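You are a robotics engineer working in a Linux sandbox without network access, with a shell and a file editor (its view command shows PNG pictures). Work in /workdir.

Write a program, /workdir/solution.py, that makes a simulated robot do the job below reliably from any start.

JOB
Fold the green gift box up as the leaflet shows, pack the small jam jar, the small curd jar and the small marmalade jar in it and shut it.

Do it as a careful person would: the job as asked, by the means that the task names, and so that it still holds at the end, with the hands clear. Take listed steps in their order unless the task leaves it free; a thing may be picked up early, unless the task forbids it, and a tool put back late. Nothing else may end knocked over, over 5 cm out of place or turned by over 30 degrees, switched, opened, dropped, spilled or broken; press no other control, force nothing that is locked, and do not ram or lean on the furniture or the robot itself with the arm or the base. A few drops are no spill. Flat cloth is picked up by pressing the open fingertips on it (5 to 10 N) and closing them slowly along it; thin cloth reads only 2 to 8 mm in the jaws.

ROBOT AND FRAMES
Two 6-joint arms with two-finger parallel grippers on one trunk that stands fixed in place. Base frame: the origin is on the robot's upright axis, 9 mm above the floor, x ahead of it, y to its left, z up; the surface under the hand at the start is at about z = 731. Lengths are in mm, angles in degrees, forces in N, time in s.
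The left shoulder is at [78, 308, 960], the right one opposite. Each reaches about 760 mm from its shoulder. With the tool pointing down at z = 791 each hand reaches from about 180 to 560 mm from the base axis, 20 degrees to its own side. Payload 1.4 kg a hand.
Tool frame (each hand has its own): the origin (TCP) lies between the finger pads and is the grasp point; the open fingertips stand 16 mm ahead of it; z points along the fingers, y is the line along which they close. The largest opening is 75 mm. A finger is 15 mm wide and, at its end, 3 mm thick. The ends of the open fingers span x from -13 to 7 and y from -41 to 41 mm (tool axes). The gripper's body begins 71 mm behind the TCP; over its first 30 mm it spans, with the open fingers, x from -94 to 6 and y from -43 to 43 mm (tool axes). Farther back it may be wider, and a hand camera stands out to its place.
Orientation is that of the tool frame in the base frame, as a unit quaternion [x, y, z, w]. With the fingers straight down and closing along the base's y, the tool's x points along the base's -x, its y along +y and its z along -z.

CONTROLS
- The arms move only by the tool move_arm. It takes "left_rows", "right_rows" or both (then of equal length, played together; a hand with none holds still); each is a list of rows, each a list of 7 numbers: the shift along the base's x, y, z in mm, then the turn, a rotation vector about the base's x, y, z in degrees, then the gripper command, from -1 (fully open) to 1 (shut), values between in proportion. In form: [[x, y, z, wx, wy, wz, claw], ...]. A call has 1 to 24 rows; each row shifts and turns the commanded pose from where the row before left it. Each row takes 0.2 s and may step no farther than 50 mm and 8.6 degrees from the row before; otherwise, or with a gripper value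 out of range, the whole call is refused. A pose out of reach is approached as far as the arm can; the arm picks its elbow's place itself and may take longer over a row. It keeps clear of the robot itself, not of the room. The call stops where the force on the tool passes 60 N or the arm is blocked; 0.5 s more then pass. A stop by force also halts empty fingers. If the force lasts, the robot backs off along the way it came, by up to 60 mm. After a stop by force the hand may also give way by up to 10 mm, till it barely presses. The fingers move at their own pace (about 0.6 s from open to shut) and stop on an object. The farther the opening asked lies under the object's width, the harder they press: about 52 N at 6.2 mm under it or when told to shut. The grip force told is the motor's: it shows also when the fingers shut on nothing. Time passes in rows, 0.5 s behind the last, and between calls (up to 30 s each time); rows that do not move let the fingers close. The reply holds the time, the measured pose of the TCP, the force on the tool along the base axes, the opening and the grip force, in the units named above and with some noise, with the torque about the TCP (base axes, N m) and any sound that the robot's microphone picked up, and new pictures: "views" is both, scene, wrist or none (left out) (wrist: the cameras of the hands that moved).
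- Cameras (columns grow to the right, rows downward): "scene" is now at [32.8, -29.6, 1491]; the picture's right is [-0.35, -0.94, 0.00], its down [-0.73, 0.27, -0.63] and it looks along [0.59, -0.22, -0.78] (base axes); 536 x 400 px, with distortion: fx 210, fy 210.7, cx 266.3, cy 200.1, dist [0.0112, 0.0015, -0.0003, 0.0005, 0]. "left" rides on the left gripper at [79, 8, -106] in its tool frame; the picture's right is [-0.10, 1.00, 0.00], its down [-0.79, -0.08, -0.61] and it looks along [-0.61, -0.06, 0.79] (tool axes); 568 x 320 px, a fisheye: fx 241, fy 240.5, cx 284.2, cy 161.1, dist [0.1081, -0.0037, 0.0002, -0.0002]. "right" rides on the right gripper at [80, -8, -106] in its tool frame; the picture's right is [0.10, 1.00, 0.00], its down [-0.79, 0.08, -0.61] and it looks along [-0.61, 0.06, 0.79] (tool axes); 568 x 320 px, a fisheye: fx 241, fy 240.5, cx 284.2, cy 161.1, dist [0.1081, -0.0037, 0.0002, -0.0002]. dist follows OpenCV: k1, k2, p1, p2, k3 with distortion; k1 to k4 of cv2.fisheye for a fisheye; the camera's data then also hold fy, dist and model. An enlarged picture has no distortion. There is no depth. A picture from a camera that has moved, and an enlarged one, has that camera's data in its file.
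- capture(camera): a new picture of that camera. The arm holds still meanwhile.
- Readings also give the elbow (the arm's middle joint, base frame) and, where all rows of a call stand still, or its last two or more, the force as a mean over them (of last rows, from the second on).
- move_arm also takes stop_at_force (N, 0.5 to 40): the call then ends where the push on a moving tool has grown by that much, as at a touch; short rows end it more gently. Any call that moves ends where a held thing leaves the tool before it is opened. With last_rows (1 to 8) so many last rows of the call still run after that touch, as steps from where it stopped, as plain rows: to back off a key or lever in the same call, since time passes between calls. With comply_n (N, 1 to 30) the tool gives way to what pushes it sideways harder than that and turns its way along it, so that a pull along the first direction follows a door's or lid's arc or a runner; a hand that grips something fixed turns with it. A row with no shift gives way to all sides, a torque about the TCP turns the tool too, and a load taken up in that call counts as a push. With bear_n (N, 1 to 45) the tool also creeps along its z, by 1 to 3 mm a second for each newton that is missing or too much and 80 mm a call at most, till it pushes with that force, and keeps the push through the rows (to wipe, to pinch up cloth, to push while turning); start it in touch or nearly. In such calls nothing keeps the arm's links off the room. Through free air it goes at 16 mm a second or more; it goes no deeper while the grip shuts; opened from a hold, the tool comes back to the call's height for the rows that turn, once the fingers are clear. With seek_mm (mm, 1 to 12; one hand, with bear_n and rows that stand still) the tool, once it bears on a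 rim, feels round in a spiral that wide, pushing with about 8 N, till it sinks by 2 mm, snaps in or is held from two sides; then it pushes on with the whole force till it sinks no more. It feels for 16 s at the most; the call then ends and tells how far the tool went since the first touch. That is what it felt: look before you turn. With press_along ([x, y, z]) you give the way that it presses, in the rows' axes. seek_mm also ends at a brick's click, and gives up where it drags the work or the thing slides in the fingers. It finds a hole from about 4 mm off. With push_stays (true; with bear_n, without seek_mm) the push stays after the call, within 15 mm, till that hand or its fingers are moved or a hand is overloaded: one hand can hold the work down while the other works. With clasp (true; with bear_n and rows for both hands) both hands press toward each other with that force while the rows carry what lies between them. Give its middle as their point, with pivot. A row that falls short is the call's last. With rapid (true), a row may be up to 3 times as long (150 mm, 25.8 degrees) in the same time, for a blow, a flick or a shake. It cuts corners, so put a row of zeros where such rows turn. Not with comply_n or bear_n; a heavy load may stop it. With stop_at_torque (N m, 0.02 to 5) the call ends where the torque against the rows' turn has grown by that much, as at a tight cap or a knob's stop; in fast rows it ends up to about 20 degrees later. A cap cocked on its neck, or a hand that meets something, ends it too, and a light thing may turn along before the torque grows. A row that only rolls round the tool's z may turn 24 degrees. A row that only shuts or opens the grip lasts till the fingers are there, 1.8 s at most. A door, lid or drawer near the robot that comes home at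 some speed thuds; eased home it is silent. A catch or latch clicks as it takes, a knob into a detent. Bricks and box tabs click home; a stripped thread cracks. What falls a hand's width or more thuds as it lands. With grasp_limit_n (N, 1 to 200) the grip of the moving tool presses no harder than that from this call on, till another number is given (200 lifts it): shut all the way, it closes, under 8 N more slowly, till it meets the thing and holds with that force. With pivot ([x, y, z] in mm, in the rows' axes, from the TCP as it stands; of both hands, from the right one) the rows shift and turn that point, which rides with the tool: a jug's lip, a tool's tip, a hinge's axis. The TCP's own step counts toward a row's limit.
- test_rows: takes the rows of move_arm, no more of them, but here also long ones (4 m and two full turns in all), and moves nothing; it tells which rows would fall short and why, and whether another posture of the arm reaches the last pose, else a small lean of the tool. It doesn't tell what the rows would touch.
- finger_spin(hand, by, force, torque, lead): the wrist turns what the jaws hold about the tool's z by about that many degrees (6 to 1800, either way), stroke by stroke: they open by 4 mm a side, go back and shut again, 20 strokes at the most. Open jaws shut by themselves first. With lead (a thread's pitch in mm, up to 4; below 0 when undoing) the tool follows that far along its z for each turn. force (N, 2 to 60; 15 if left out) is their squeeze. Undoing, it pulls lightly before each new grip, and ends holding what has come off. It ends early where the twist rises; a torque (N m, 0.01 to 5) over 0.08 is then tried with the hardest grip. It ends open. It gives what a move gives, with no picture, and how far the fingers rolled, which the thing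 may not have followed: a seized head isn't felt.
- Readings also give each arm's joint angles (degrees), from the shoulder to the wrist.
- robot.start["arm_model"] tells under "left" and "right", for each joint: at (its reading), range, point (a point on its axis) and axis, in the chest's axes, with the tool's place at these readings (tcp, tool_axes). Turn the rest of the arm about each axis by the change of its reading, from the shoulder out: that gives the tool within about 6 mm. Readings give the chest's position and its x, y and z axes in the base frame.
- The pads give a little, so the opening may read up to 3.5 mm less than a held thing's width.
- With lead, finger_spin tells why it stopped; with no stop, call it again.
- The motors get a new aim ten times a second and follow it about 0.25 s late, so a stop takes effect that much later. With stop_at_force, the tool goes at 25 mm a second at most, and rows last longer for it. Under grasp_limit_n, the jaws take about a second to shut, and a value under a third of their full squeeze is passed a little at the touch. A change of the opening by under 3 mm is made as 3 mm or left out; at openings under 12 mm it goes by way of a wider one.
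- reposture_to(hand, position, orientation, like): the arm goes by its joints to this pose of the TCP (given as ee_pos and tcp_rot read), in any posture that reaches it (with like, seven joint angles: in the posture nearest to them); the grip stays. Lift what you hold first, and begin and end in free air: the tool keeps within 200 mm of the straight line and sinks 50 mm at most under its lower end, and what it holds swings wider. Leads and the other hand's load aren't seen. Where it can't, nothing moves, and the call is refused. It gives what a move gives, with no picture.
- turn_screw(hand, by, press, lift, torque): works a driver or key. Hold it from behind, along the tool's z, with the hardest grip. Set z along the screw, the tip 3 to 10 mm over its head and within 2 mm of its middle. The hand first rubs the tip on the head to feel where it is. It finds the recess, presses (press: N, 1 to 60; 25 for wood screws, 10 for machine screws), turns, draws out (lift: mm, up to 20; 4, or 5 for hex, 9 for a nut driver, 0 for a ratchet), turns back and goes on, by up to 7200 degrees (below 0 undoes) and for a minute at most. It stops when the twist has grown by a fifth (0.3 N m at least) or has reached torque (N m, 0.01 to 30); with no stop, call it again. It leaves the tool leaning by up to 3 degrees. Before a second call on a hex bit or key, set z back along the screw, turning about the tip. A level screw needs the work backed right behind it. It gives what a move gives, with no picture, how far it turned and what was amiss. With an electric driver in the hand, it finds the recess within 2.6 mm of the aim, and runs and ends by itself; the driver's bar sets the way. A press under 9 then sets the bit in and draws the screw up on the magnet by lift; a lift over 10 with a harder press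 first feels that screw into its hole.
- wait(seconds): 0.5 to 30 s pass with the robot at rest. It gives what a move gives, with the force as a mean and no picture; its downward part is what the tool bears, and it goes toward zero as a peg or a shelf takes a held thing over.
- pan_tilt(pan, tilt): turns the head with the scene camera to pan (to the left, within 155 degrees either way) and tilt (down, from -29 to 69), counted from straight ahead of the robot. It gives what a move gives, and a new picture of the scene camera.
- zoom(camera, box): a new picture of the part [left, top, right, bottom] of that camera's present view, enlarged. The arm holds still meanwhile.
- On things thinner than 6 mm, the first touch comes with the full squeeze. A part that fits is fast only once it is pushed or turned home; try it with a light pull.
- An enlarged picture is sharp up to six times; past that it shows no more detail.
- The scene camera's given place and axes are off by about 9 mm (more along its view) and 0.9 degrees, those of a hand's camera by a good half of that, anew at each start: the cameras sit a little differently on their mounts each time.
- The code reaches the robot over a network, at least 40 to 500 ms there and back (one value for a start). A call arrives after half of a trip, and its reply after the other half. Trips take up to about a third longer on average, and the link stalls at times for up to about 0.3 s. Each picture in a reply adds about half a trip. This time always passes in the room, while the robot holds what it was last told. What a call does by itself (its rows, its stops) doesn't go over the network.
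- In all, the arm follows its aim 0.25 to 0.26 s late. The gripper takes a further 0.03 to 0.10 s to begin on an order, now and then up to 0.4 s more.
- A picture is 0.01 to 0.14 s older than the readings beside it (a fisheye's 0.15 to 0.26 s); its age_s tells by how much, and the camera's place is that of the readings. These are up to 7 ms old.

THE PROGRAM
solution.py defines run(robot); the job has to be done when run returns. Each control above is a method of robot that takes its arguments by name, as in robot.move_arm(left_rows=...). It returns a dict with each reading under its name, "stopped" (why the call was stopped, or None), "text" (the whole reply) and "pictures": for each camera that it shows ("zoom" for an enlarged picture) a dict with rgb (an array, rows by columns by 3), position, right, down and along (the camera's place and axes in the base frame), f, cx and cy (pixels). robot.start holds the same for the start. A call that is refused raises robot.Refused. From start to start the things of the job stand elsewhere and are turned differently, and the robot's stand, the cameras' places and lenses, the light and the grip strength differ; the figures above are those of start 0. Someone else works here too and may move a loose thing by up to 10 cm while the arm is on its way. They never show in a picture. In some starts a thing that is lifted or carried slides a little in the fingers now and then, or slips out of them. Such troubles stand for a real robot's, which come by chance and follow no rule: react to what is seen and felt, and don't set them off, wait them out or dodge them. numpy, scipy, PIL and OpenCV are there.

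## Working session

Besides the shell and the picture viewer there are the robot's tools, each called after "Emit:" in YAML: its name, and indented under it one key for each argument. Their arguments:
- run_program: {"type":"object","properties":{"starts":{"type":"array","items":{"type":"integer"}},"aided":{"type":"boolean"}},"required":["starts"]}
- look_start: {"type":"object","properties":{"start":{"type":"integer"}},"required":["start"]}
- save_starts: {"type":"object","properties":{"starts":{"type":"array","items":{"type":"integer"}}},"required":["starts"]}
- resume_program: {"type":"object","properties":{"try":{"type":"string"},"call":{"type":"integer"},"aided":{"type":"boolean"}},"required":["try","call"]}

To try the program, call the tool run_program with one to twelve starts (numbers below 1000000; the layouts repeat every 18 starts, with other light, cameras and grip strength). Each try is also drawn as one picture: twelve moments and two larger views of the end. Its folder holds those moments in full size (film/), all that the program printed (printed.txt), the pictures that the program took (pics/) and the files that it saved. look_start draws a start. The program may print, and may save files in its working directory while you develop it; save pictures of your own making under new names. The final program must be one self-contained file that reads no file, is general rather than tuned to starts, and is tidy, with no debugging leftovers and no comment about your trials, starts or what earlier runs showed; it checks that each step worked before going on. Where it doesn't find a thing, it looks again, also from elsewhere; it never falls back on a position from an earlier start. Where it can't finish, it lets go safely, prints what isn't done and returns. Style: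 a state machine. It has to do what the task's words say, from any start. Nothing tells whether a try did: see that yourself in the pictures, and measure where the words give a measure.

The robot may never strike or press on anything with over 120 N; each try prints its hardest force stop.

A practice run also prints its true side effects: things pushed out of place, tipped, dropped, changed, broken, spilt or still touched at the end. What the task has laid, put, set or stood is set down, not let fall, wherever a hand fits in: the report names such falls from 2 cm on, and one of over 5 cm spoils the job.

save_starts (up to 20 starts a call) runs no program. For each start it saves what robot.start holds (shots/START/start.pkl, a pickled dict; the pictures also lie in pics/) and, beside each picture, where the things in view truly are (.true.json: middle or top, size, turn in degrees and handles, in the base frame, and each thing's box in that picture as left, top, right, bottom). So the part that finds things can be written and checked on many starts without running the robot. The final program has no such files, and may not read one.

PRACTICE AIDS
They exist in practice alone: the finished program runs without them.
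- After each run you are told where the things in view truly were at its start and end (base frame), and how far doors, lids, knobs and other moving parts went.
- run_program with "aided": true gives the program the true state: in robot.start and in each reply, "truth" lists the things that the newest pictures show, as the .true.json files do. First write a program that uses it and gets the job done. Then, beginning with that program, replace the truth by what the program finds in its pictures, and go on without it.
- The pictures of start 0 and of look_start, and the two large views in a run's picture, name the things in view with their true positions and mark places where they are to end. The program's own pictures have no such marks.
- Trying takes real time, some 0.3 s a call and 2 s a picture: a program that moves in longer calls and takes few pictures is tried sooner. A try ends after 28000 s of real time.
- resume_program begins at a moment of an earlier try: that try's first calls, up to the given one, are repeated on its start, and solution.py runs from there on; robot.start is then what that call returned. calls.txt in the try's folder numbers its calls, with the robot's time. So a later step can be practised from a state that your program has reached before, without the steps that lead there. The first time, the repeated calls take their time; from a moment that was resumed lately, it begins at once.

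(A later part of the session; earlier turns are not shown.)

```bash
cd /workdir && cat src/b_cam.py src/c_arm.py
```

```text
# ---------------------------------------------------------------- pictures

class Picture:
    """A picture with its lens; pose is the camera's frame as the robot reads it."""

    def __init__(self, data):
        self.rgb = np.asarray(data["rgb"], np.float32)
        self.height, self.width = self.rgb.shape[:2]
        axes = np.column_stack([data["right"], data["down"], data["along"]])
        self.pose = frame(data["position"], Rotation.from_matrix(axes).as_matrix())
        self.focal = vec(data["f"], data.get("fy", data["f"]))
        self.centre = vec(data["cx"], data["cy"])
        self.model = data.get("model")
        self.dist = np.asarray(data.get("dist", np.zeros(5)), float)

    def project(self, points):
        """Pixels of points given in the camera's frame."""
        x, y, z = np.asarray(points, float).T
        k = self.dist
        if self.model == "fisheye":
            radius = np.hypot(x, y) + 1e-9
            angle = np.minimum(np.arctan2(radius, z), 1.75)
            a2 = angle * angle
            scale = angle * (1 + a2 * (k[0] + a2 * (k[1] + a2 * (k[2] + a2 * k[3])))) / radius
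            x, y = x * scale, y * scale
        else:
            z = np.maximum(z, 1.0)
            x, y = np.clip(x / z, -4, 4), np.clip(y / z, -4, 4)
            r2 = x * x + y * y
            scale = 1 + r2 * (k[0] + r2 * (k[1] + r2 * k[4]))
            x, y = (x * scale + 2 * k[2] * x * y + k[3] * (r2 + 2 * x * x),
                    y * scale + 2 * k[3] * x * y + k[2] * (r2 + 2 * y * y))
        return np.stack([x, y], -1) * self.focal + self.centre

    def rays(self, pixels):
        """Unit directions, in the camera's frame, of the pixels."""
        pixels = np.asarray(pixels, float).reshape(-1, 1, 2)
        K = np.array([[self.focal[0], 0, self.centre[0]], [0, self.focal[1], self.centre[1]], [0, 0, 1]])
        undo = cv2.fisheye.undistortPoints if self.model == "fisheye" else cv2.undistortPoints
        rays = at_height(undo(pixels, K, self.dist)[:, 0], 1.0)
        return rays / np.linalg.norm(rays, axis=1, keepdims=True)

    def holds(self, pixels, margin):
        inside = np.all((pixels > margin) & (pixels < vec(self.width, self.height) - 1 - margin), -1)
        if self.model == "fisheye":
            inside &= np.linalg.norm((pixels - self.centre) / self.focal, axis=-1) < 1.2
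        return inside

    def colours(self, pixels):
        return sample(self.rgb, pixels)


def sample(image, pixels):
    """Values of the image at an array of pixels whose last axis is (column, row)."""
    pixels = np.asarray(pixels, np.float32)
    if pixels.ndim == 2:
        return sample(image, pixels[:, None])[:, 0]
    return cv2.remap(image, pixels[..., 0], pixels[..., 1], cv2.INTER_LINEAR, borderMode=cv2.BORDER_REPLICATE)


def greenness(rgb):
    """About 0.3 on the card and about 0 on anything grey."""
    r, g, b = np.moveaxis(rgb, -1, 0)
    return (g - 0.75 * r - 0.25 * b) / (g + r + 20.0)


def steepest_rise(profiles, offsets, allowed=True):
    """Where each row of profiles rises most, to a fraction of a step, and by how much."""
    rise = np.zeros_like(profiles)
    rise[:, 2:-2] = profiles[:, 4:] + profiles[:, 3:-1] - profiles[:, 1:-3] - profiles[:, :-4]
    best = np.clip(np.argmax(rise * allowed, 1), 1, len(offsets) - 2)
    rows = np.arange(len(profiles))
    before, peak, after = rise[rows, best - 1], rise[rows, best], rise[rows, best + 1]
    shift = np.clip(0.5 * (after - before) / np.maximum(2 * peak - before - after, 1e-6), -1, 1)
    strength = (rise * allowed)[rows, best]
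    return offsets[best] + shift * (offsets[1] - offsets[0]), strength


def solve(residuals, values, spread, tolerance, rounds=3):
    """Robust least squares; spread is how far each value is expected to lie from zero."""
    values = np.array(values, float)
    for _ in range(rounds):
        error = residuals(values)
        jacobian = np.column_stack([(residuals(values + 1e-2 * step) - error) / 1e-2
                                    for step in np.eye(len(values))])
        change = np.zeros(len(values))
        for _ in range(4):
            weight = 1 / (1 + ((error + jacobian @ change) / tolerance) ** 2) / tolerance ** 2
            information = jacobian.T @ (jacobian * weight[:, None]) + np.diag(1 / spread ** 2)
            change = -np.linalg.solve(information, jacobian.T @ (weight * error) + values / spread ** 2)
        values += change
    return values, np.linalg.inv(information)


# ---------------------------------------------------------------- arms
# A hand's pose is the frame of its fingertips: the tool's axes, with the
# origin midway between the ends of the fingers.

TIP = frame((0.5, 0, 15.5))
FULL_OPENING = 75.0
SHOULDER = {"left": vec(60, 300, 960), "right": vec(60, -300, 960)}
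SHOULDER_OUT, UPPER_ARM, FOREARM, FOREARM_BEND, WRIST_LINK = 20.0, 264.0, 252.2, 13.76, 74.0
WRIST_TO_TIP = vec(44.0, 0, 166.0) + TIP[:3, 3]
LOWEST = vec(-140, -88, 2, -88, -88, -118)
HIGHEST = vec(140, 118, 175, 88, 88, 118)
STIFFNESS = np.radians(vec(80, 80, 80, 10, 10, 10))  # N m for each degree that a joint gives
FRICTION = vec(0.15, 0.33, 0.3, 0.25, 0.25, 0.2)  # degrees that a joint trails its aim


def joints_for(hand, pose):
    """Swing, shoulder, elbow, pitch, yaw and roll for a pose; None if it is too far."""
    axes = pose[:3, :3]
    wrist = pose[:3, 3] - axes @ WRIST_TO_TIP - SHOULDER[hand]
    swing = math.degrees(math.atan2(wrist[1], wrist[0]))
    back = turn(-swing * Z)
    wrist, axes = back @ wrist, back @ axes
    pitch = math.degrees(math.atan2(axes[0, 2], axes[2, 2])) % 360
    yaw = math.degrees(math.asin(np.clip(-axes[1, 2], -1, 1)))
    rest = (turn(pitch * Y) @ turn(yaw * X)).T @ axes
    roll = math.degrees(math.atan2(rest[1, 0], rest[0, 0]))
    out, up = wrist[0] - SHOULDER_OUT - WRIST_LINK * sin(pitch), wrist[2] - WRIST_LINK * cos(pitch)
    straight = (out * out + up * up - UPPER_ARM ** 2 - FOREARM ** 2) / (2 * UPPER_ARM * FOREARM)
    if abs(straight) >= 1:
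        return None
    bend = math.degrees(math.acos(straight))
    shoulder = math.degrees(math.atan2(out, up)
                            - math.atan2(FOREARM * sin(bend), UPPER_ARM + FOREARM * cos(bend)))
    elbow = bend + FOREARM_BEND
    return vec(swing, shoulder, elbow, pitch - shoulder - elbow, yaw, roll)


def link_frames(hand, q):
    """Frames at the six joints and, last, at the fingertips."""
    steps = ((SHOULDER[hand], Z), (SHOULDER_OUT * X, Y), (UPPER_ARM * Z, Y),
             (FOREARM * vec(-sin(FOREARM_BEND), 0, cos(FOREARM_BEND)), Y),
             (WRIST_LINK * Z, X), (0 * Z, Z))
    frames = [np.eye(4)]
    for (shift, axis), angle in zip(steps, q):
        frames.append(frames[-1] @ frame(shift, turn(axis * angle)))
    return frames[1:] + [frames[-1] @ frame(WRIST_TO_TIP)]


def tip_levers(hand, q):
    """Torque on each joint for each N, and for each N m, at the fingertips (base axes)."""
    *links, tip = link_frames(hand, q)
    axes = np.array([link[:3, axis] for link, axis in zip(links, (2, 1, 1, 1, 0, 2))])
    return np.array([np.cross(axes, [tip[:3, 3] - link[:3, 3] for link in links]) / 1000, axes])


def joint_margin(hand, pose):
    """Degrees between the pose and the nearest end of a joint."""
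    q = joints_for(hand, pose)
    if q is None:
        return -90.0
    return float(min((q - LOWEST).min(), (HIGHEST - q).min(), q[2] - FOREARM_BEND - 20))


def hand_pose(tip, toe, lean=(0, 0)):
    """Fingers down at tip, their slanted edge toward the heading toe (degrees).

    lean: degrees by which the wrist is then tipped toward x and toward y.
    """
    upright = turn(toe * Z) @ np.diag([-1.0, 1.0, -1.0])
    return frame(tip, turn((-lean[1], lean[0], 0)) @ upright)


def finger_edges(opening):
    """Points on the fingers' outline as the hand's camera sees it, and the directions there."""
    corners = np.array([(6.3, 21, -59.5), (6.3, 7.4, -27.1), (6.3, 2.7, -0.3), (6.3, 0, -0.3),
                        (-6.2, 0, -0.3), (-34.3, 1.35, -31.5)]) + (0, opening / 2 + 0.5, 0)
    spans = ((8, 0.03, 0.9), (8, 0.1, 0.92), (2, 0.4, 0.6), (3, 0.3, 0.8), (10, 0.1, 1.0))
    points, directions = [], []
    for side in (-1, 1):
        ends = corners * (1, side, 1)
        for a, b, (count, first, last) in zip(ends, ends[1:], spans):
            points += [a + (b - a) * t for t in np.linspace(first, last, count)]
            directions += [side * unit(b - a)] * count
    return np.array(points), np.array(directions)


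def nudged(pose, change):
    """The pose shifted by change[:3] and turned about its own origin by change[3:]."""
    return frame(pose[:3, 3] + change[:3], turn(change[3:6]) @ pose[:3, :3])


def image_normals(picture, points, directions):
    pixels = picture.project(points)
    along = picture.project(points + 0.3 * directions) - pixels
    along /= np.linalg.norm(along, axis=1, keepdims=True) + 1e-9
    return pixels, np.column_stack([-along[:, 1], along[:, 0]])


def calibrate_mount(picture, nominal, opening):
    """Where the camera truly sits on the hand, from the open fingers in its picture.

    Returns that frame and the share of the fingers' outline that fits it.
    """
    points, directions = finger_edges(opening)
    change = np.zeros(6)
    for reach in (20, 14, 9, 5, 3):
        view = inverse(nudged(nominal, change))
        pixels, normals = image_normals(picture, carry(view, points), directions @ view[:3, :3].T)
        offsets = np.arange(-reach, reach + 0.1, 0.5)
        light = picture.colours(pixels[:, None] + offsets[:, None] * normals[:, None]).max(-1)
        found, strength = steepest_rise(light, offsets, np.roll(light, 4, 1) < 95)
        seen = pixels + found[:, None] * normals

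        def residuals(c):
            now = picture.project(carry(inverse(nudged(nominal, c)), points))
            return ((now - seen) * normals).sum(1)[strength > 25]

        change, _ = solve(residuals, change, vec(4, 4, 4, 0.3, 0.3, 0.3), reach / 6)
    return nudged(nominal, change), np.sum(abs(residuals(change)) < 0.6) / len(points)
```

```bash
cd /workdir && cat src/d_see.py src/e_rig.py
```

```text
# ---------------------------------------------------------------- the box in pictures

def draw_panel_map():
    """The number of the panel at each half millimetre of the flat blank; -1 beside it."""
    drawn = np.full((1201, 1201), -1, np.int8)
    for number, (*_, outline) in enumerate(PANELS.values()):
        cv2.fillPoly(drawn, [np.round((np.array(outline) + 300) * 2).astype(np.int32)], number)
    return drawn


PANEL_MAP = draw_panel_map()
RIMS = {name: along_outline(panel[3], 4.0) for name, panel in PANELS.items()}


def panel_at(points):
    cells = np.clip(np.round((points[..., :2] + 300) * 2), 0, 1200).astype(int)
    return PANEL_MAP[cells[..., 1], cells[..., 0]]


def panels_met(frames, eye, rays):
    """The panel that each ray meets first (-1: none), and whether it is green there or a cut edge."""
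    nearest, met, green = np.full(len(rays), np.inf), np.full(len(rays), -1), np.zeros(len(rays), bool)
    for number, (name, T) in enumerate(frames.items()):
        outline = np.array(PANELS[name][3])
        start, way = carry(inverse(T), eye), rays @ T[:3, :3] + 1e-9
        low, high = (np.r_[outline.min(0), 0] - start) / way, (np.r_[outline.max(0), BOARD] - start) / way
        enter, leave = np.minimum(low, high), np.maximum(low, high).min(1)
        which = np.flatnonzero((enter.max(1) < leave) & (leave > 0))
        steps = np.linspace(enter.max(1)[which], leave[which], 7, axis=1)
        points = start + steps[..., None] * way[which, None]
        inside = panel_at(points) == number
        rows, first = np.arange(len(which)), inside.argmax(1)
        across = way[which] / np.linalg.norm(way[which, :2], axis=1, keepdims=True)
        on_face = (first == 0) & (enter[which].argmax(1) == 2)
        on_crease = panel_at(points[rows, first] - 1.5 * across) >= 0
        nearer = inside.any(1) & (steps[rows, first] < nearest[which])
        nearest[which[nearer]] = steps[rows, first][nearer]
        met[which[nearer]], green[which[nearer]] = number, (on_face | on_crease)[nearer]
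    return met, green


def green_outline(picture, camera, folds):
    """Where green should end in the picture of a camera whose pose in the box frame is given.

    Rows of: panel number, point on the flat blank, its pixel, outward normal in the picture.
    """
    frames, view, eye = panel_frames(folds), inverse(camera), camera[:3, 3]
    rows = []
    for number, (name, T) in enumerate(frames.items()):
        points, directions = RIMS[name]
        for z in (0, BOARD):
            flat = at_height(points, z)
            rows.append(np.column_stack([np.full(len(flat), number), flat, carry(T, flat),
                                         at_height(directions, 0) @ T[:3, :3].T]))
    rows = np.concatenate(rows)
    rows = rows[picture.holds(picture.project(carry(view, rows[:, 4:7])), 4)]
    rays = rows[:, 4:7] - eye
    rays /= np.linalg.norm(rays, axis=1, keepdims=True)
    aside = np.cross(rays, rows[:, 7:])
    slant = np.linalg.norm(aside, axis=1, keepdims=True)
    aside /= (slant + 1e-9) * picture.focal[0]
    met, green = map(np.array, zip(*[panels_met(frames, eye, rays + step * aside) for step in (-2.5, -0.7, 0.7, 2.5)]))
    ends = (green[0] == green[1]) & (green[1] != green[2]) & (green[2] == green[3])
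    ends &= (met[1:3] == rows[:, 0]).any(0) & (slant[:, 0] > 0.2)
    pixels = picture.project(rays @ view[:3, :3].T * 100)
    along = picture.project((rays + 1e-3 * rows[:, 7:]) @ view[:3, :3].T * 100) - pixels
    normals = along[:, ::-1] * (-1, 1) / (np.linalg.norm(along, axis=1, keepdims=True) + 1e-12)
    outward = picture.project((rays + aside) @ view[:3, :3].T * 100) - pixels
    normals *= np.sign((normals * outward).sum(1) * (green[1] - 0.5))[:, None]
    return np.column_stack([rows[:, :4], pixels, normals])[ends]


def unmistakable(pixels, normals, reach):
    """Which outline points have no like edge beside them."""
    apart = pixels[None] - pixels[:, None]
    across = abs((apart * normals[:, None]).sum(-1))
    along = abs((apart * normals[:, None, ::-1] * (1, -1)).sum(-1))
    return ~((across > 2) & (across < reach) & (along < 4) & (normals @ normals.T > 0.8)).any(1)


def find_card_edges(picture, pixels, normals, reach):
    """Along each normal, the place where green ends, whether it does, and whether a hand hides it."""
    offsets = np.arange(-reach - 2, reach + 3.1, 0.5)
    rgb = picture.colours(pixels[:, None] + offsets[:, None] * normals[:, None])
    green, dark = greenness(rgb) > 0.12, rgb.max(-1) < 70
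    allowed = np.roll(green, 4, 1) & ~np.roll(green, -4, 1) & ~np.roll(dark, -5, 1) & (abs(offsets) <= reach)
    found, strength = steepest_rise(rgb @ vec(0.75, -1, 0.25).astype(np.float32), offsets, allowed)
    return pixels + found[:, None] * normals, strength > 14, (dark & ~green)[:, abs(offsets) < 3].mean(1) > 0.3


class Fit(NamedTuple):
    change: np.ndarray
    covariance: np.ndarray
    fitting: int
    sought: int

    @property
    def share(self):
        return self.fitting / (self.sought + 10)


def fit_box(picture, camera, folds, free, prior, reaches):
    """Fits the camera's pose in the box frame, and the free folds, to the outline of the green.

    prior is the covariance of these unknowns.
    """
    root = np.linalg.cholesky(prior)

    def state(values):
        change = root @ values
        return nudged(camera, change), {**folds, **{name: folds[name] + d for name, d in zip(free, change[6:])}}

    def fit_from(values):
        for reach in reaches:
            rows = green_outline(picture, *state(values))
            rows = rows[unmistakable(rows[:, 4:6], rows[:, 6:8], 1.5 * reach)]
            if not len(rows):
                return Fit(np.zeros(len(prior)), prior, 0, 0)
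            seen, found, hidden = find_card_edges(picture, rows[:, 4:6], rows[:, 6:8], reach)
            rows, seen = rows[found], seen[found]

            def residuals(v):
                pose, angles = state(v)
                T = np.array(list(panel_frames(angles).values()))[rows[:, 0].astype(int)]
                points = np.einsum("nij,nj->ni", T[:, :3, :3], rows[:, 1:4]) + T[:, :3, 3]
                return ((picture.project(carry(inverse(pose), points)) - seen) * rows[:, 6:8]).sum(1)

            values, covariance = solve(residuals, values, np.full(len(values), 0.4), max(0.6, reach / 5), 2)
        return Fit(root @ values, root @ covariance @ root.T / 0.4 ** 2,
                   int(np.sum(abs(residuals(values)) < 1.2)), int(np.sum(found | ~hidden)))

    best = fit_from(np.zeros(len(prior)))
    for step in np.eye(len(prior))[6:]:
        for size in (1, -1, 2, -2):
            if best.share < 0.9:
                best = max(best, fit_from(np.linalg.solve(root, best.change * (1 - step)) + size * step),
                           key=lambda fit: fit.share)
    return best


# ---------------------------------------------------------------- where things truly are

class Estimate:
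    """Kalman filter over the box's place, each arm's errors and the head camera's error."""

    BOX = slice(0, 4)  # x, y, table height, heading
    PART = {"left": slice(4, 22), "right": slice(22, 40), "scene": slice(40, 46)}
    # joint offsets, sag of three joints, fingertip shift, shoulder shift, shoulder turn
    ARM_SPREAD = [1, 1, 1, 3, 3, 3] + [0.7] * 3 + [1.2] * 3 + [7] * 3 + [0.6] * 3

    def __init__(self):
        self.values = np.zeros(46)
        self.covariance = np.diag(vec(0, 0, 12, 0, *self.ARM_SPREAD * 2, 6, 6, 8, 0.6, 0.6, 0.6) ** 2)

    def box(self, values=None):
        x, y, z, angle = (self.values if values is None else values)[self.BOX]
        return frame((x, y, z), turn(angle * Z))

    def box_may_have_moved(self, shift, angle):
        self.covariance[self.BOX, self.BOX] += np.diag(vec(shift, shift, 0, angle) ** 2)

    def true_pose(self, part, read, values=None):
        """The true pose of a hand, or of the head camera, that is read as given."""
        e = (self.values if values is None else values)[self.PART[part]]
        if part == "scene":
            return nudged(read, e)
        q = joints_for(part, read)
        if q is None:
            return read
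        links = link_frames(part, q)
        hand = (links[5][:3, 3] + links[6][:3, 3]) / 2
        across = links[0][:3, 0]
        levers = [(hand - links[joint][:3, 3]) @ across / 400 for joint in (1, 2, 3)]
        q = q + e[:6] + vec(0, *(e[6:9] * levers), 0, 0)
        return frame(e[12:15]) @ about(SHOULDER[part], e[15:18]) @ link_frames(part, q)[-1] @ frame(e[9:12])

    def reading_for(self, hand, pose):
        """The reading at which the hand truly has the pose."""
        read = pose
        for _ in range(3):
            read = nudged(read, difference(pose, self.true_pose(hand, read)))
        return read

    def update(self, view_of, slack, fit):
        """Takes in a picture. view_of(values) is its camera in the box frame, slack the
        part of that which the filter doesn't model, and fit(camera, prior) the fit."""
        camera = view_of(self.values)
        jacobian = np.column_stack([difference(view_of(self.values + 0.01 * step), camera) / 0.01
                                    for step in np.eye(len(self.values))])
        prior = jacobian @ self.covariance @ jacobian.T + np.diag(slack ** 2)
        change, covariance = fit(camera, prior)
        gain = self.covariance @ jacobian.T @ np.linalg.inv(prior)
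        self.values = self.values + gain @ change
        covariance = self.covariance - gain @ (prior - covariance) @ gain.T
        self.covariance = (covariance + covariance.T) / 2
        return nudged(camera, change)


def difference(pose, other):
    """The change that nudges other to pose."""
    return np.r_[pose[:3, 3] - other[:3, 3], turn_of(pose[:3, :3] @ other[:3, :3].T)]


def between(a, b, share):
    return nudged(a, share * difference(b, a))


# ---------------------------------------------------------------- the robot

class Goal(NamedTuple):
    """A pose of the fingertips in the box frame, an opening, and what to exert there (N, N m)."""
    pose: np.ndarray
    opening: float = None
    push: np.ndarray = np.zeros(3)
    twist: np.ndarray = np.zeros(3)


class Rig:
    """The robot, moved and watched in the frame of the box."""

    def __init__(self, robot):
        self.robot = robot
        self.reply = robot.start
        self.estimate = Estimate()
        self.folds = dict.fromkeys(PANELS, 0.0)
        self.aim = {hand: self.reading(hand) for hand in HANDS}
        self.opening = {hand: self.width(hand) for hand in HANDS}
        self.goal = dict.fromkeys(HANDS)
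        self.wanted = {hand: joints_for(hand, self.aim[hand]) for hand in HANDS}
        self.lead = {hand: np.zeros(6) for hand in HANDS}
        self.trim = {hand: np.zeros(6) for hand in HANDS}
        self.nominal_mount, self.mount = {}, {}
        for hand in HANDS:
            picture = Picture(robot.start["pictures"][hand])
            self.nominal_mount[hand] = inverse(self.reading(hand)) @ picture.pose
            self.mount[hand], _ = calibrate_mount(picture, self.nominal_mount[hand], self.width(hand))

    def call(self, control, **arguments):
        reply = getattr(self.robot, control)(**arguments)
        if "left_ee_pos" in reply:
            self.reply = reply
        return reply

    def reading(self, hand):
        axes = Rotation.from_quat(self.reply[f"{hand}_tcp_rot"]).as_matrix()
        return frame(self.reply[f"{hand}_ee_pos"], axes) @ TIP

    def width(self, hand):
        return self.reply[f"{hand}_grip_width"]

    @property
    def box(self):
        return self.estimate.box()

    def pose(self, hand):
        """The hand's true pose in the box frame."""
        return inverse(self.box) @ nudged(self.estimate.true_pose(hand, self.reading(hand)), self.trim[hand])

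    def lag(self, hand):
        """From the fingertips to their goal."""
        return self.goal[hand].pose[:3, 3] - self.pose(hand)[:3, 3]

    def joints(self, hand, pose):
        """The joint readings at which the hand truly has the pose."""
        q = joints_for(hand, self.estimate.reading_for(hand, nudged(self.box @ pose, -self.trim[hand])))
        if q is None:
            raise Trouble(f"the {hand} hand can't reach its place")
        return q

    def levers(self, hand, q):
        """Torque on each joint, in N m, for each newton at the fingertips along the box's axes."""
        return tip_levers(hand, q)[0] @ self.box[:3, :3]

    def force(self, hand):
        """The force that the fingertips exert, from how far the joints give way."""
        q = joints_for(hand, self.reading(hand))
        give = joints_for(hand, self.aim[hand]) - q
        return np.linalg.lstsq(self.levers(hand, q) / STIFFNESS[:, None], give, rcond=None)[0]

    def push_to_shift(self, hand, shift, pressing=None):
        """The added push that shifts the fingertips so; none of it lies along pressing."""
        levers = self.levers(hand, joints_for(hand, self.reading(hand)))
        compliance = 1000 * levers.T @ (levers * np.radians(1 / STIFFNESS)[:, None])
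        free = np.eye(3) if pressing is None else np.linalg.svd([pressing])[2][1:]
        return free.T @ np.linalg.solve(free @ compliance @ free.T, free @ shift)

    def aim_for(self, hand, goal):
        """What to command so that the soft joints, led by their friction, meet the goal."""
        q = self.joints(hand, goal.pose)
        step, self.wanted[hand] = q - self.wanted[hand], q
        self.lead[hand] += np.minimum(abs(step), 1) * (np.sign(step) * FRICTION - self.lead[hand])
        levers, axes = tip_levers(hand, q) @ self.box[:3, :3]
        return link_frames(hand, q + self.lead[hand] + (levers @ goal.push + axes @ goal.twist) / STIFFNESS)[-1]

    def move(self, speed=150.0, rest=0, **arguments):
        """Moves each named hand through its goals or poses; with None it waits a turn.

        The hands' lists are played together; other arguments go to move_arm.
        """
        paths = {hand: arguments.pop(hand) for hand in HANDS if hand in arguments}
        paths = {hand: path if isinstance(path, list) else [path] for hand, path in paths.items()}
        rows = {hand: [] for hand in paths}
        for index in range(max(map(len, paths.values()))):
            legs, count = {}, 1
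            for hand, path in paths.items():
                before = self.aim[hand], self.opening[hand]
                if index < len(path) and path[index] is not None:
                    goal = path[index] if isinstance(path[index], Goal) else Goal(path[index])
                    self.goal[hand], self.aim[hand] = goal, self.aim_for(hand, goal)
                    if goal.opening is not None:
                        self.opening[hand] = goal.opening
                legs[hand] = (*before, self.aim[hand], self.opening[hand])
                change = difference(self.aim[hand], before[0])
                count = max(count, math.ceil(np.linalg.norm(change[:3]) / (0.2 * speed)),
                            math.ceil(np.linalg.norm(change[3:]) / min(7.0, speed / 10)))
            for hand, (a, was, b, now) in legs.items():
                tools = [between(a, b, i / count) @ inverse(TIP) for i in range(count + 1)]
                rows[hand] += [[*difference(tools[i + 1], tools[i]), claw(was + (now - was) * (i + 1) / count)]
                               for i in range(count)]
        for hand in rows:
            rows[hand] += [[0] * 6 + [claw(self.opening[hand])]] * rest
        for first in range(0, len(next(iter(rows.values()))), 24):
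            part = {f"{hand}_rows": np.round(r[first:first + 24], 4).tolist() for hand, r in rows.items()}
            reply = self.call("move_arm", **part, **arguments)
            if reply["stopped"] or "out of reach" in reply["text"]:
                self.aim.update({hand: self.reading(hand) for hand in rows})
                raise Trouble(f"a move was stopped: {reply['stopped'] or 'out of reach'}")

    def settle(self, *hands, tolerance=1.2):
        """Brings hands that are in free air closer to their goals."""
        for _ in range(4):
            off = [hand for hand in hands if np.linalg.norm(self.lag(hand)) > tolerance]
            if not off:
                return
            for hand in off:
                self.wanted[hand] = self.joints(hand, self.goal[hand].pose)
                self.lead[hand] += self.wanted[hand] - joints_for(hand, self.reading(hand))
            self.move(**{hand: self.goal[hand] for hand in off})

    def relax(self, *hands):
        """Takes all load off the hands where they are."""
        self.move(**{hand: self.pose(hand) for hand in hands})

    def expect_box(self, place, shift, angle):
        """The box is about to be at place, give or take shift and angle."""
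        self.estimate.values[[0, 1, 3]] = *place[:2, 3], heading(place)
        self.estimate.box_may_have_moved(shift, angle)

    def look(self, hand, free=(), doubt=15.0, reaches=(14, 8, 4, 2.5), loaded=False):
        """Looks with a hand's camera and corrects the hand's pose and the free folds."""
        picture = Picture(self.call("capture", camera=hand)["pictures"][hand])
        read = picture.pose @ inverse(self.nominal_mount[hand])
        estimate, counts = self.estimate, []

        def view_of(values):
            return inverse(estimate.box(values)) @ estimate.true_pose(hand, read, values) @ self.mount[hand]

        def fit(camera, prior):
            whole = np.diag(np.full(6 + len(free), doubt ** 2, float))
            whole[:6, :6] = prior
            change, covariance, *found = fit_box(picture, camera, self.folds, free, whole, reaches)
            counts.extend(found)
            for name, d in zip(free, change[6:]):
                self.folds[name] += d
            return change[:6], covariance[:6, :6]

        slack = vec(0.8, 0.8, 0.5, 0.15, 0.15, 0.15) * (4 if loaded else 1)
        camera = estimate.update(view_of, slack, fit)
        self.trim[hand] = difference(self.box @ camera @ inverse(self.mount[hand]), estimate.true_pose(hand, read))
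        return counts


def claw(opening):
    return float(np.clip(1 - 2 * opening / FULL_OPENING, -1, 1))
```

```bash
cd /workdir && cat dev/h.py dev/ops.py dev/mk.sh
```

```text
import pickle, copy, os
np.set_printoptions(precision=1,suppress=True,linewidth=200)
def tname(n):
    n=n.replace('green gift box','').strip().replace('wall top','top').replace(' wall','').replace('lid wing','wing').replace('tuck ','')
    return n
SHORT=lambda n:''.join(w[0] for w in n.split()) if ' ' in n else n
class Dev(Rig):
    def __init__(s,robot,state=None):
        s.robot=robot;s.n=0;s.T={};s.states={};s.pics=[]
        if state:
            S=pickle.load(open('/workdir/runs/'+state[0]+'/states.pkl','rb'))
            s.goal=dict.fromkeys(HANDS);s.lead={h:np.zeros(6) for h in HANDS}
            s.n=state[1];s.__dict__.update(unpack(S[s.n]));s.reply=robot.start
            s.folds.setdefault('bottom',0.)
            if not hasattr(s,'wanted'): s.wanted={h:joints_for(h,s.aim[h]) for h in HANDS}
        else:
            Rig.__init__(s,robot);s.take(robot.start)
            T=s.T[''];s.estimate.values[:4]=[*T['centre'][:2],T['centre'][2]-1.5,T['yaw']];s.estimate.box_may_have_moved(1,.5);s.estimate.covariance[2,2]=1
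    def take(s,r):
        s.fresh={tname(t['name']):t for t in r.get('truth',[])};s.T.update(s.fresh)
    def call(s,control,**a):
        r=Rig.call(s,control,**a);s.n+=1;s.take(r)
        odd=[l for l in r['text'].split('\n') if not l.startswith(('time_s','left_','right_','chest','head','left joints','right joints')) and control=='move_arm']
        if odd or r.get('stopped'): print('  !',s.n,r.get('stopped'),' | '.join(odd)[:220])
        return r
    def move(s,**a):
        for h in HANDS:
            if h in a:
                for st in (a[h] if isinstance(a[h],list) else [a[h]]):
                    P=st[0] if isinstance(st,tuple) else st
                    if P is not None and joint_margin(h,s.box@P)<1:
                        q=joints_for(h,s.box@P);raise RuntimeError(f'{h} margin {P[:3,3]} {q}')
        return Rig.move(s,**a)
    def mark(s,tag=''):
        s.states[s.n]=pack({k:v for k,v in s.__dict__.items() if k not in('robot','states','pics','reply','n')})
        pickle.dump(s.states,open('states.pkl','wb'));print('MARK',s.n,tag)
    def tfolds(s):
        for k,t in s.fresh.items():
            if 'now' in t: s.folds[k]=t['now']
    def rep(s,tag,*hands,cam=None):
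        if cam: s.call('capture',camera=cam)
        b=s.T['']
        print(s.n,tag,*[f"{h[0].upper()}{s.pose(h)[:3,3]} F{s.force(h).round()} w{s.width(h):.0f}" for h in hands],'box',*[f'{x:.0f}' for x in b['centre']+[b['yaw']]],f"t{b['tilt']}" if b.get('tilt') else '',' '.join(f"{SHORT(k)}={t['now']:.0f}" for k,t in s.fresh.items() if abs(t.get('now',0))>0.9))
def pack(d):
    d=dict(d);d['estimate']=dict(d['estimate'].__dict__);d['goal']={h:g and tuple(g) for h,g in d['goal'].items()};return copy.deepcopy(d)
def unpack(d):
    e=Estimate();e.__dict__.update(d['estimate']);w,V=np.linalg.eigh((e.covariance+e.covariance.T)/2);e.covariance=V*np.maximum(w,1e-3)@V.T;d['estimate']=e
    if 'goal' in d: d['goal']={h:g and Goal(*g) for h,g in d['goal'].items()}
    return d
def sync(r,*hands):
    for h in hands:
        r.aim[h]=r.reading(h)
def retruth(r,cam='scene'):
    r.call('capture',camera=cam);T=r.T[''];r.estimate.values[[0,1,3]]=[*T['centre'][:2],T['yaw']];r.estimate.box_may_have_moved(.6,.4)
def test(r,h,*Ps,world=True):
    rows=[];a=r.aim[h]@inverse(TIP)
    for P in Ps:
        b=(P if world else r.reading_for(h,P))@inverse(TIP);rows.append([*map(float,difference(b,a)),1.]);a=b
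    return r.robot.test_rows(**{h+'_rows':rows})
def padpose(tip,toe,lean,op,out):
    P=hand_pose(tip,toe,lean);s=np.sign(P[:3,1]@out)
    return P@frame((0,-s*op/2,0))
def mirror(P): return np.diag([-1.,1,1,1])@P@np.diag([1.,-1,1,1])
def up(P,z): return nudged(P,vec(0,0,z,0,0,0))
LOOKS=[];_fit_box=fit_box
def fit_box(picture,camera,folds,free,prior,reaches):
    out=_fit_box(picture,camera,folds,free,prior,reaches)
    LOOKS.append(dict(pic={**picture.__dict__,'rgb':picture.rgb.astype(np.uint8)},camera=camera,folds=dict(folds),free=list(free),prior=prior,reaches=reaches,out=tuple(out)))
    pickle.dump(LOOKS,open('looks.pkl','wb'));return out
def M(hand,P): return P if hand=='right' else mirror(P)
OTHER={'left':'right','right':'left'}
WIDE=(30,20,12,6,3)
def easy(hand,tip,extra=0):
    """world pose with the fingertips at tip, comfortable for the arm"""
    tip=np.asarray(tip,float);d=tip[:2]-SHOULDER[hand][:2];far=np.linalg.norm(d);d=d/far
    lean=-d*np.clip((far-430)/4+extra,0,60)+vec(np.clip((290-tip[0])/1.7,0,40),0)
    return hand_pose(tip,math.degrees(math.atan2(d[1],d[0])),lean)
def rest_pose(r,h): return inverse(r.box)@hand_pose([320,330 if h=='left' else -330,r.box[2,3]+180],0)
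def place(r,x,y,yaw): return frame((x,y,r.box[2,3]),turn(yaw*Z))
def panel(r,name,angle): return panel_frames({**r.folds,name:angle})[name]
def reaching(hand,tip,extra=0):
    tip=np.asarray(tip,float);d=tip[:2]-SHOULDER[hand][:2];far=np.linalg.norm(d)
    return hand_pose(tip,0,-d/far*np.clip((far-430)/4+extra,0,60)+vec(np.clip((290-tip[0])/1.7,0,40),0))
def drag(r,spots,B1,press=15):
    B0=r.box
    def P(h,t,z=3): return inverse(r.box)@reaching(h,carry(between(B0,B1,t),[*spots[h],z]))
    r.move(**{h:[Goal(P(h,0,80),0),P(h,0,14)] for h in HANDS});look(r,"left",reaches=WIDE);look(r,"right",reaches=WIDE);B0=r.box
    r.move(**{h:Goal(P(h,0),push=-2*Z) for h in HANDS},speed=30);r.move(**{h:Goal(P(h,0),push=-press*Z) for h in HANDS},speed=80)
    was=[r.pose(h)[:3,3]*(1,1,0) for h in HANDS]
    n=math.ceil(max(abs(wrap(heading(B1)-heading(B0)))/15,np.linalg.norm(B1[:3,3]-B0[:3,3])/80))
    def G(h,t):
        d=(P(h,t+.01)[:3,3]-P(h,t)[:3,3])*100;return Goal(P(h,t),push=press*(.35*d/max(15,np.linalg.norm(d))-Z))
    r.move(**{h:[G(h,t) for t in np.linspace(0,1,n+1)] for h in HANDS},speed=100)
    print('lag',*[r.lag(h) for h in HANDS])
    now=[r.pose(h)[:3,3]*(1,1,0) for h in HANDS];r.relax(*HANDS)
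    r.move(**{h:[up(r.pose(h),15),up(r.pose(h),100)] for h in HANDS})
    a,b=was[1]-was[0],now[1]-now[0];R=turn(math.degrees(math.atan2(b[1],b[0])-math.atan2(a[1],a[0]))*Z)
    r.expect_box(B0@frame((now[0]+now[1])/2-R@(was[0]+was[1])/2,R),8,3);print('expect',r.box[:3,3],heading(r.box))
    look(r,'left',reaches=WIDE);look(r,'right',reaches=WIDE);r.rep('dragged')
def look(r,h,**a):
    n,m=r.look(h,**a);b=r.T['']
    print(f'  look {h[0]} {n}/{m} err',r.box[:2,3]-b['centre'][:2],f"{wrap(heading(r.box)-b['yaw']):.1f}",*[f"{SHORT(k)}={r.folds[k]:.0f}/{r.T.get(k,b).get('now',b.get('tilt',0)):.0f}" for k in a.get('free',())])
    if n<.3*m: r.mark();raise Trouble('lost')
def crack(r,h,name,edge,out,toe,top,side=0*Z,w=74):
    """edge: a point on the free edge of the flat blank"""
    axis=np.cross(out,Z);edge=vec(*edge,0);P=about(edge+3*out,-2.4*axis)@up(about(edge,side)@hand_pose(edge+(3-w/2)*out,toe),6*sin(np.linalg.norm(side)))
    r.move(**{h:[Goal(back_off(P,60),w),up(P,12)]});look(r,h);r.settle(h)
    def G(P,inner,outer,op):
        a=P[:3,1]*np.sign(P[:3,1]@out)*w/2000
        return Goal(P,op,inner+outer,np.cross(a,outer-inner))
    def tips():
        P=r.pose(h);a=P[:3,1]*np.sign(P[:3,1]@out)*r.width(h)/2;return f"in {P[:3,3]-a} out {P[:3,3]+a} grip {r.reply[h+'_gripper_force']} w {r.width(h)} F {r.force(h)}"
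    r.move(**{h:G(P,-Z,-Z,w)},speed=30);r.move(**{h:G(P,-32*Z-2*out,-4*Z,w)},speed=100);print(tips(),r.reply[h+'_force'])
    P=nudged(P,np.r_[-1.5*out,0,0,0])
    r.move(**{h:G(P,-32*Z-5*out,-4*Z,0)},grasp_limit_n=20,rest=2);print(tips())
    pivot=edge-(w-3)*out+3*Z
    for a in (10,25,40,top):
        r.move(**{h:[G(about(pivot,b*axis)@P,-35*Z-5*out,4*Z,0) for b in (a-7,a)]},speed=100);print(tips())
    r.rep('cracked',h,cam=h)
    Q=about(pivot,top*axis)@P
    r.move(**{h:G(Q,-10*Z,0*Z,75)},rest=1)
    r.move(**{h:[Q,nudged(Q,np.r_[-25*Q[:3,2],0,0,0]),back_off(P,80)]},grasp_limit_n=200)
def back_off(P,d): return P@frame((0,0,-d))
F=vec(0,-HALF_Y,BOARD/2)
def pointing(tip,axis,camera):
    z=-unit(axis);x=unit(camera-z*(camera@z));return frame(tip,np.column_stack([x,np.cross(z,x),z]))
def grip_pose(h,a,u,tilt,toe): return about(F,-(a-90)*X)@M(h,hand_pose([u,-HALF_Y,39.5],toe,(tilt,0)))
def holding(P,down=0,torque=0,push=0*Z):
    H=vec(P[0,3],*F[1:]);f=push-down*Z
    return Goal(P,None,f,np.cross((H-P[:3,3])/1000,f)-torque*X)
def pinch(r,h,grip,least=42):
    a=r.folds['front'];P=grip_pose(h,max(a,least),*grip);P[:3,3]=grip_pose(h,a,*grip)[:3,3]
    r.move(**{h:[Goal(up(back_off(P,45),50),26),back_off(P,45)]});look(r,h,free=['front'],doubt=5)
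    a=r.folds['front'];P=grip_pose(h,max(a,least),*grip);P[:3,3]=grip_pose(h,a,*grip)[:3,3]
    r.move(**{h:[back_off(P,35),P]},speed=80);print('lag',r.lag(h),r.force(h),r.reply[h+'_force']);r.settle(h,tolerance=2.5);r.rep('at',h)
    r.move(**{h:Goal(grip_pose(h,max(a,least),*grip),0)},grasp_limit_n=200,rest=3);r.rep('pinched',h,cam=h)
def let_go(r,h):
    P=r.pose(h);r.move(**{h:[P,Goal(P,30)]},rest=1);r.move(**{h:[back_off(P,45),up(back_off(P,45),50)]})
def slide(r,h,goal,B1):
    B0=r.box;n=math.ceil(max(abs(wrap(heading(B1)-heading(B0)))/20,np.linalg.norm(B1[:3,3]-B0[:3,3])/100))
    r.move(**{h:[goal._replace(pose=inverse(B0)@between(B0,B1,(i+1)/n)@goal.pose) for i in range(n)]},speed=120)
    r.expect_box(B1,5,2);r.goal[h]=goal
def fold_front(r,h,top=145):
    g=(30,20,180);pinch(r,h,g)
    r.move(**{h:[holding(grip_pose(h,b,*g),6,.002*b) for b in np.linspace(50,top,8)]},speed=100);r.rep('over',h,cam=h)
    a=.6*(top-16)
    r.move(**{h:[holding(grip_pose(h,b,*g),4,.004*(b-a)) for b in np.linspace(top-10,a,5)]},speed=100);r.folds['front']=a
    let_go(r,h);r.estimate.box_may_have_moved(6,2);look(r,h,free=['front'],doubt=5,reaches=WIDE)


def fresh(r):
    v=r.estimate.values[:4].copy();r.estimate=Estimate();r.estimate.values[:4]=v;r.estimate.covariance[2,2]=1;r.estimate.box_may_have_moved(3,1)
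    r.trim={h:np.zeros(6) for h in HANDS}
def bring(r,B1):
    for _ in range(5):
        d=wrap(heading(B1)-heading(r.box));far=np.linalg.norm((B1-r.box)[:2,3])
        if abs(d)<5 and far<15: return
        n=math.ceil(abs(d)/75+1e-6);a=90-d/n/2-heading(r.box);s=105*vec(cos(a),sin(a))
        drag(r,{'left':s,'right':-s},between(r.box,B1,1/n))
def pusher(h,tip,e,side): return M(h,pointing(tip,vec(sin(side),cos(e)*cos(side),sin(e)*cos(side)),X))
def press(r,h,P,force=22):
    r.move(**{h:[Goal(up(P,80),0),up(P,14)]});look(r,h)
    r.move(**{h:Goal(P,push=-2*Z)},speed=30);r.move(**{h:Goal(P,push=-force*Z)},speed=100)
def lift_off(r,h,z=80):
    P=r.pose(h);r.move(**{h:[P,up(P,20)]},speed=60);r.move(**{h:up(P,z)})
def wall_stroke(h,d,u,side,steps):
    """d=1: back wall; steps: (angle, hand elevation, force)"""
    out=[]
    for t,e,f in steps:
        along,n=vec(0,d*cos(t),sin(t)),vec(0,-d*sin(t),cos(t))
        out.append(Goal(pusher(h,vec(u,d*HALF_Y,1.5)+52*along-4.2*n,90-d*(90-e),side),0,f*n))
    return out

def raise_front(r,h,u=-30):
    o=OTHER[h]
    path=wall_stroke(h,-1,u,10,[(8,45,0),(25,45,1),(45,45,3),(65,45,4),(90,45,4.5),(115,45,5),(136,50,7),(143,50,16)])
    r.move(**{o:path},speed=80,rest=1);r.folds['front']=140;r.rep('front',o,cam=o)
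    path=wall_stroke(h,-1,u,10,[(130,50,4),(105,50,2),(80,50,0),(65,50,0)]);r.folds['front']=80
    r.move(**{o:path+[frame((0,-30,70))@path[-1].pose]});look(r,o,free=['front'],doubt=6,reaches=WIDE);r.mark()
def raise_back(r,h,u=0):
    o=OTHER[h];P=pusher(h,vec(u,-26,4),103,18)
    r.move(**{o:[frame((0,-15,80))@P,up(P,14)]});r.move(**{o:Goal(P,push=-3*Z)},speed=30);r.move(**{o:Goal(P,push=-24*Z)},speed=80)
    lift_off(r,h);r.rep('left alone',o,cam=o);r.mark()
    def chain(t,p,c,e,f):
        fr=panel_frames({'back':t,'lid':p,'flap':r.folds['flap']});v=END_Y-c;T=fr['flap' if v>FLAP_Y else 'lid' if v>LID_Y else 'back']
        return Goal(pusher(h,carry(T,[u,v,-2.7]),e,10),0,f*T[:3,2])
    P=pusher(h,vec(u,END_Y-12,5),38,10)
    r.move(**{h:[frame((0,25,70))@P,frame((0,25,10))@P]});look(r,h,free=['flap'],doubt=4);r.move(**{h:frame((0,20,0))@P});r.settle(h);r.move(**{h:P},speed=80)
    for a in [(10,7,14,32,.5),(20,14,25,30,.7),(30,19,45,30,.9),(45,20,80,30,1.3),(55,17,130,30,2)]:
        r.move(**{h:chain(*a)},speed=80);r.folds.update(back=a[0],lid=a[1]);r.rep(f'b{a[0]}',h,cam='scene')
    for t,e,f in [(65,32,4),(90,45,4.5),(115,45,6),(136,45,10),(143,45,19)]:
        r.move(**{h:wall_stroke(h,1,u,10,[(t,e,f)]),o:r.goal[o]._replace(push=-24*Z+(.5*f*sin(t))*Y)},speed=80);r.folds.update(back=t,lid=min(8,103-t));r.rep(f'b{t}',h,o,cam='scene')
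    r.move(**{h:wall_stroke(h,1,u,10,[(130,50,4),(105,45,2),(80,35,0),(65,30,0)]),o:r.goal[o]._replace(push=-24*Z)});r.folds.update(back=80,lid=0)
    r.move(**{h:frame((0,70,40))@r.goal[h].pose});lift_off(r,o,100);look(r,o,free=['front','back','lid','flap'],doubt=8,reaches=WIDE);r.rep('free',cam='scene');r.mark()
#!/bin/bash
cd /workdir; cat src/[a-e]_*.py dev/h.py "$@" > solution.py; python3 -m py_compile solution.py
```

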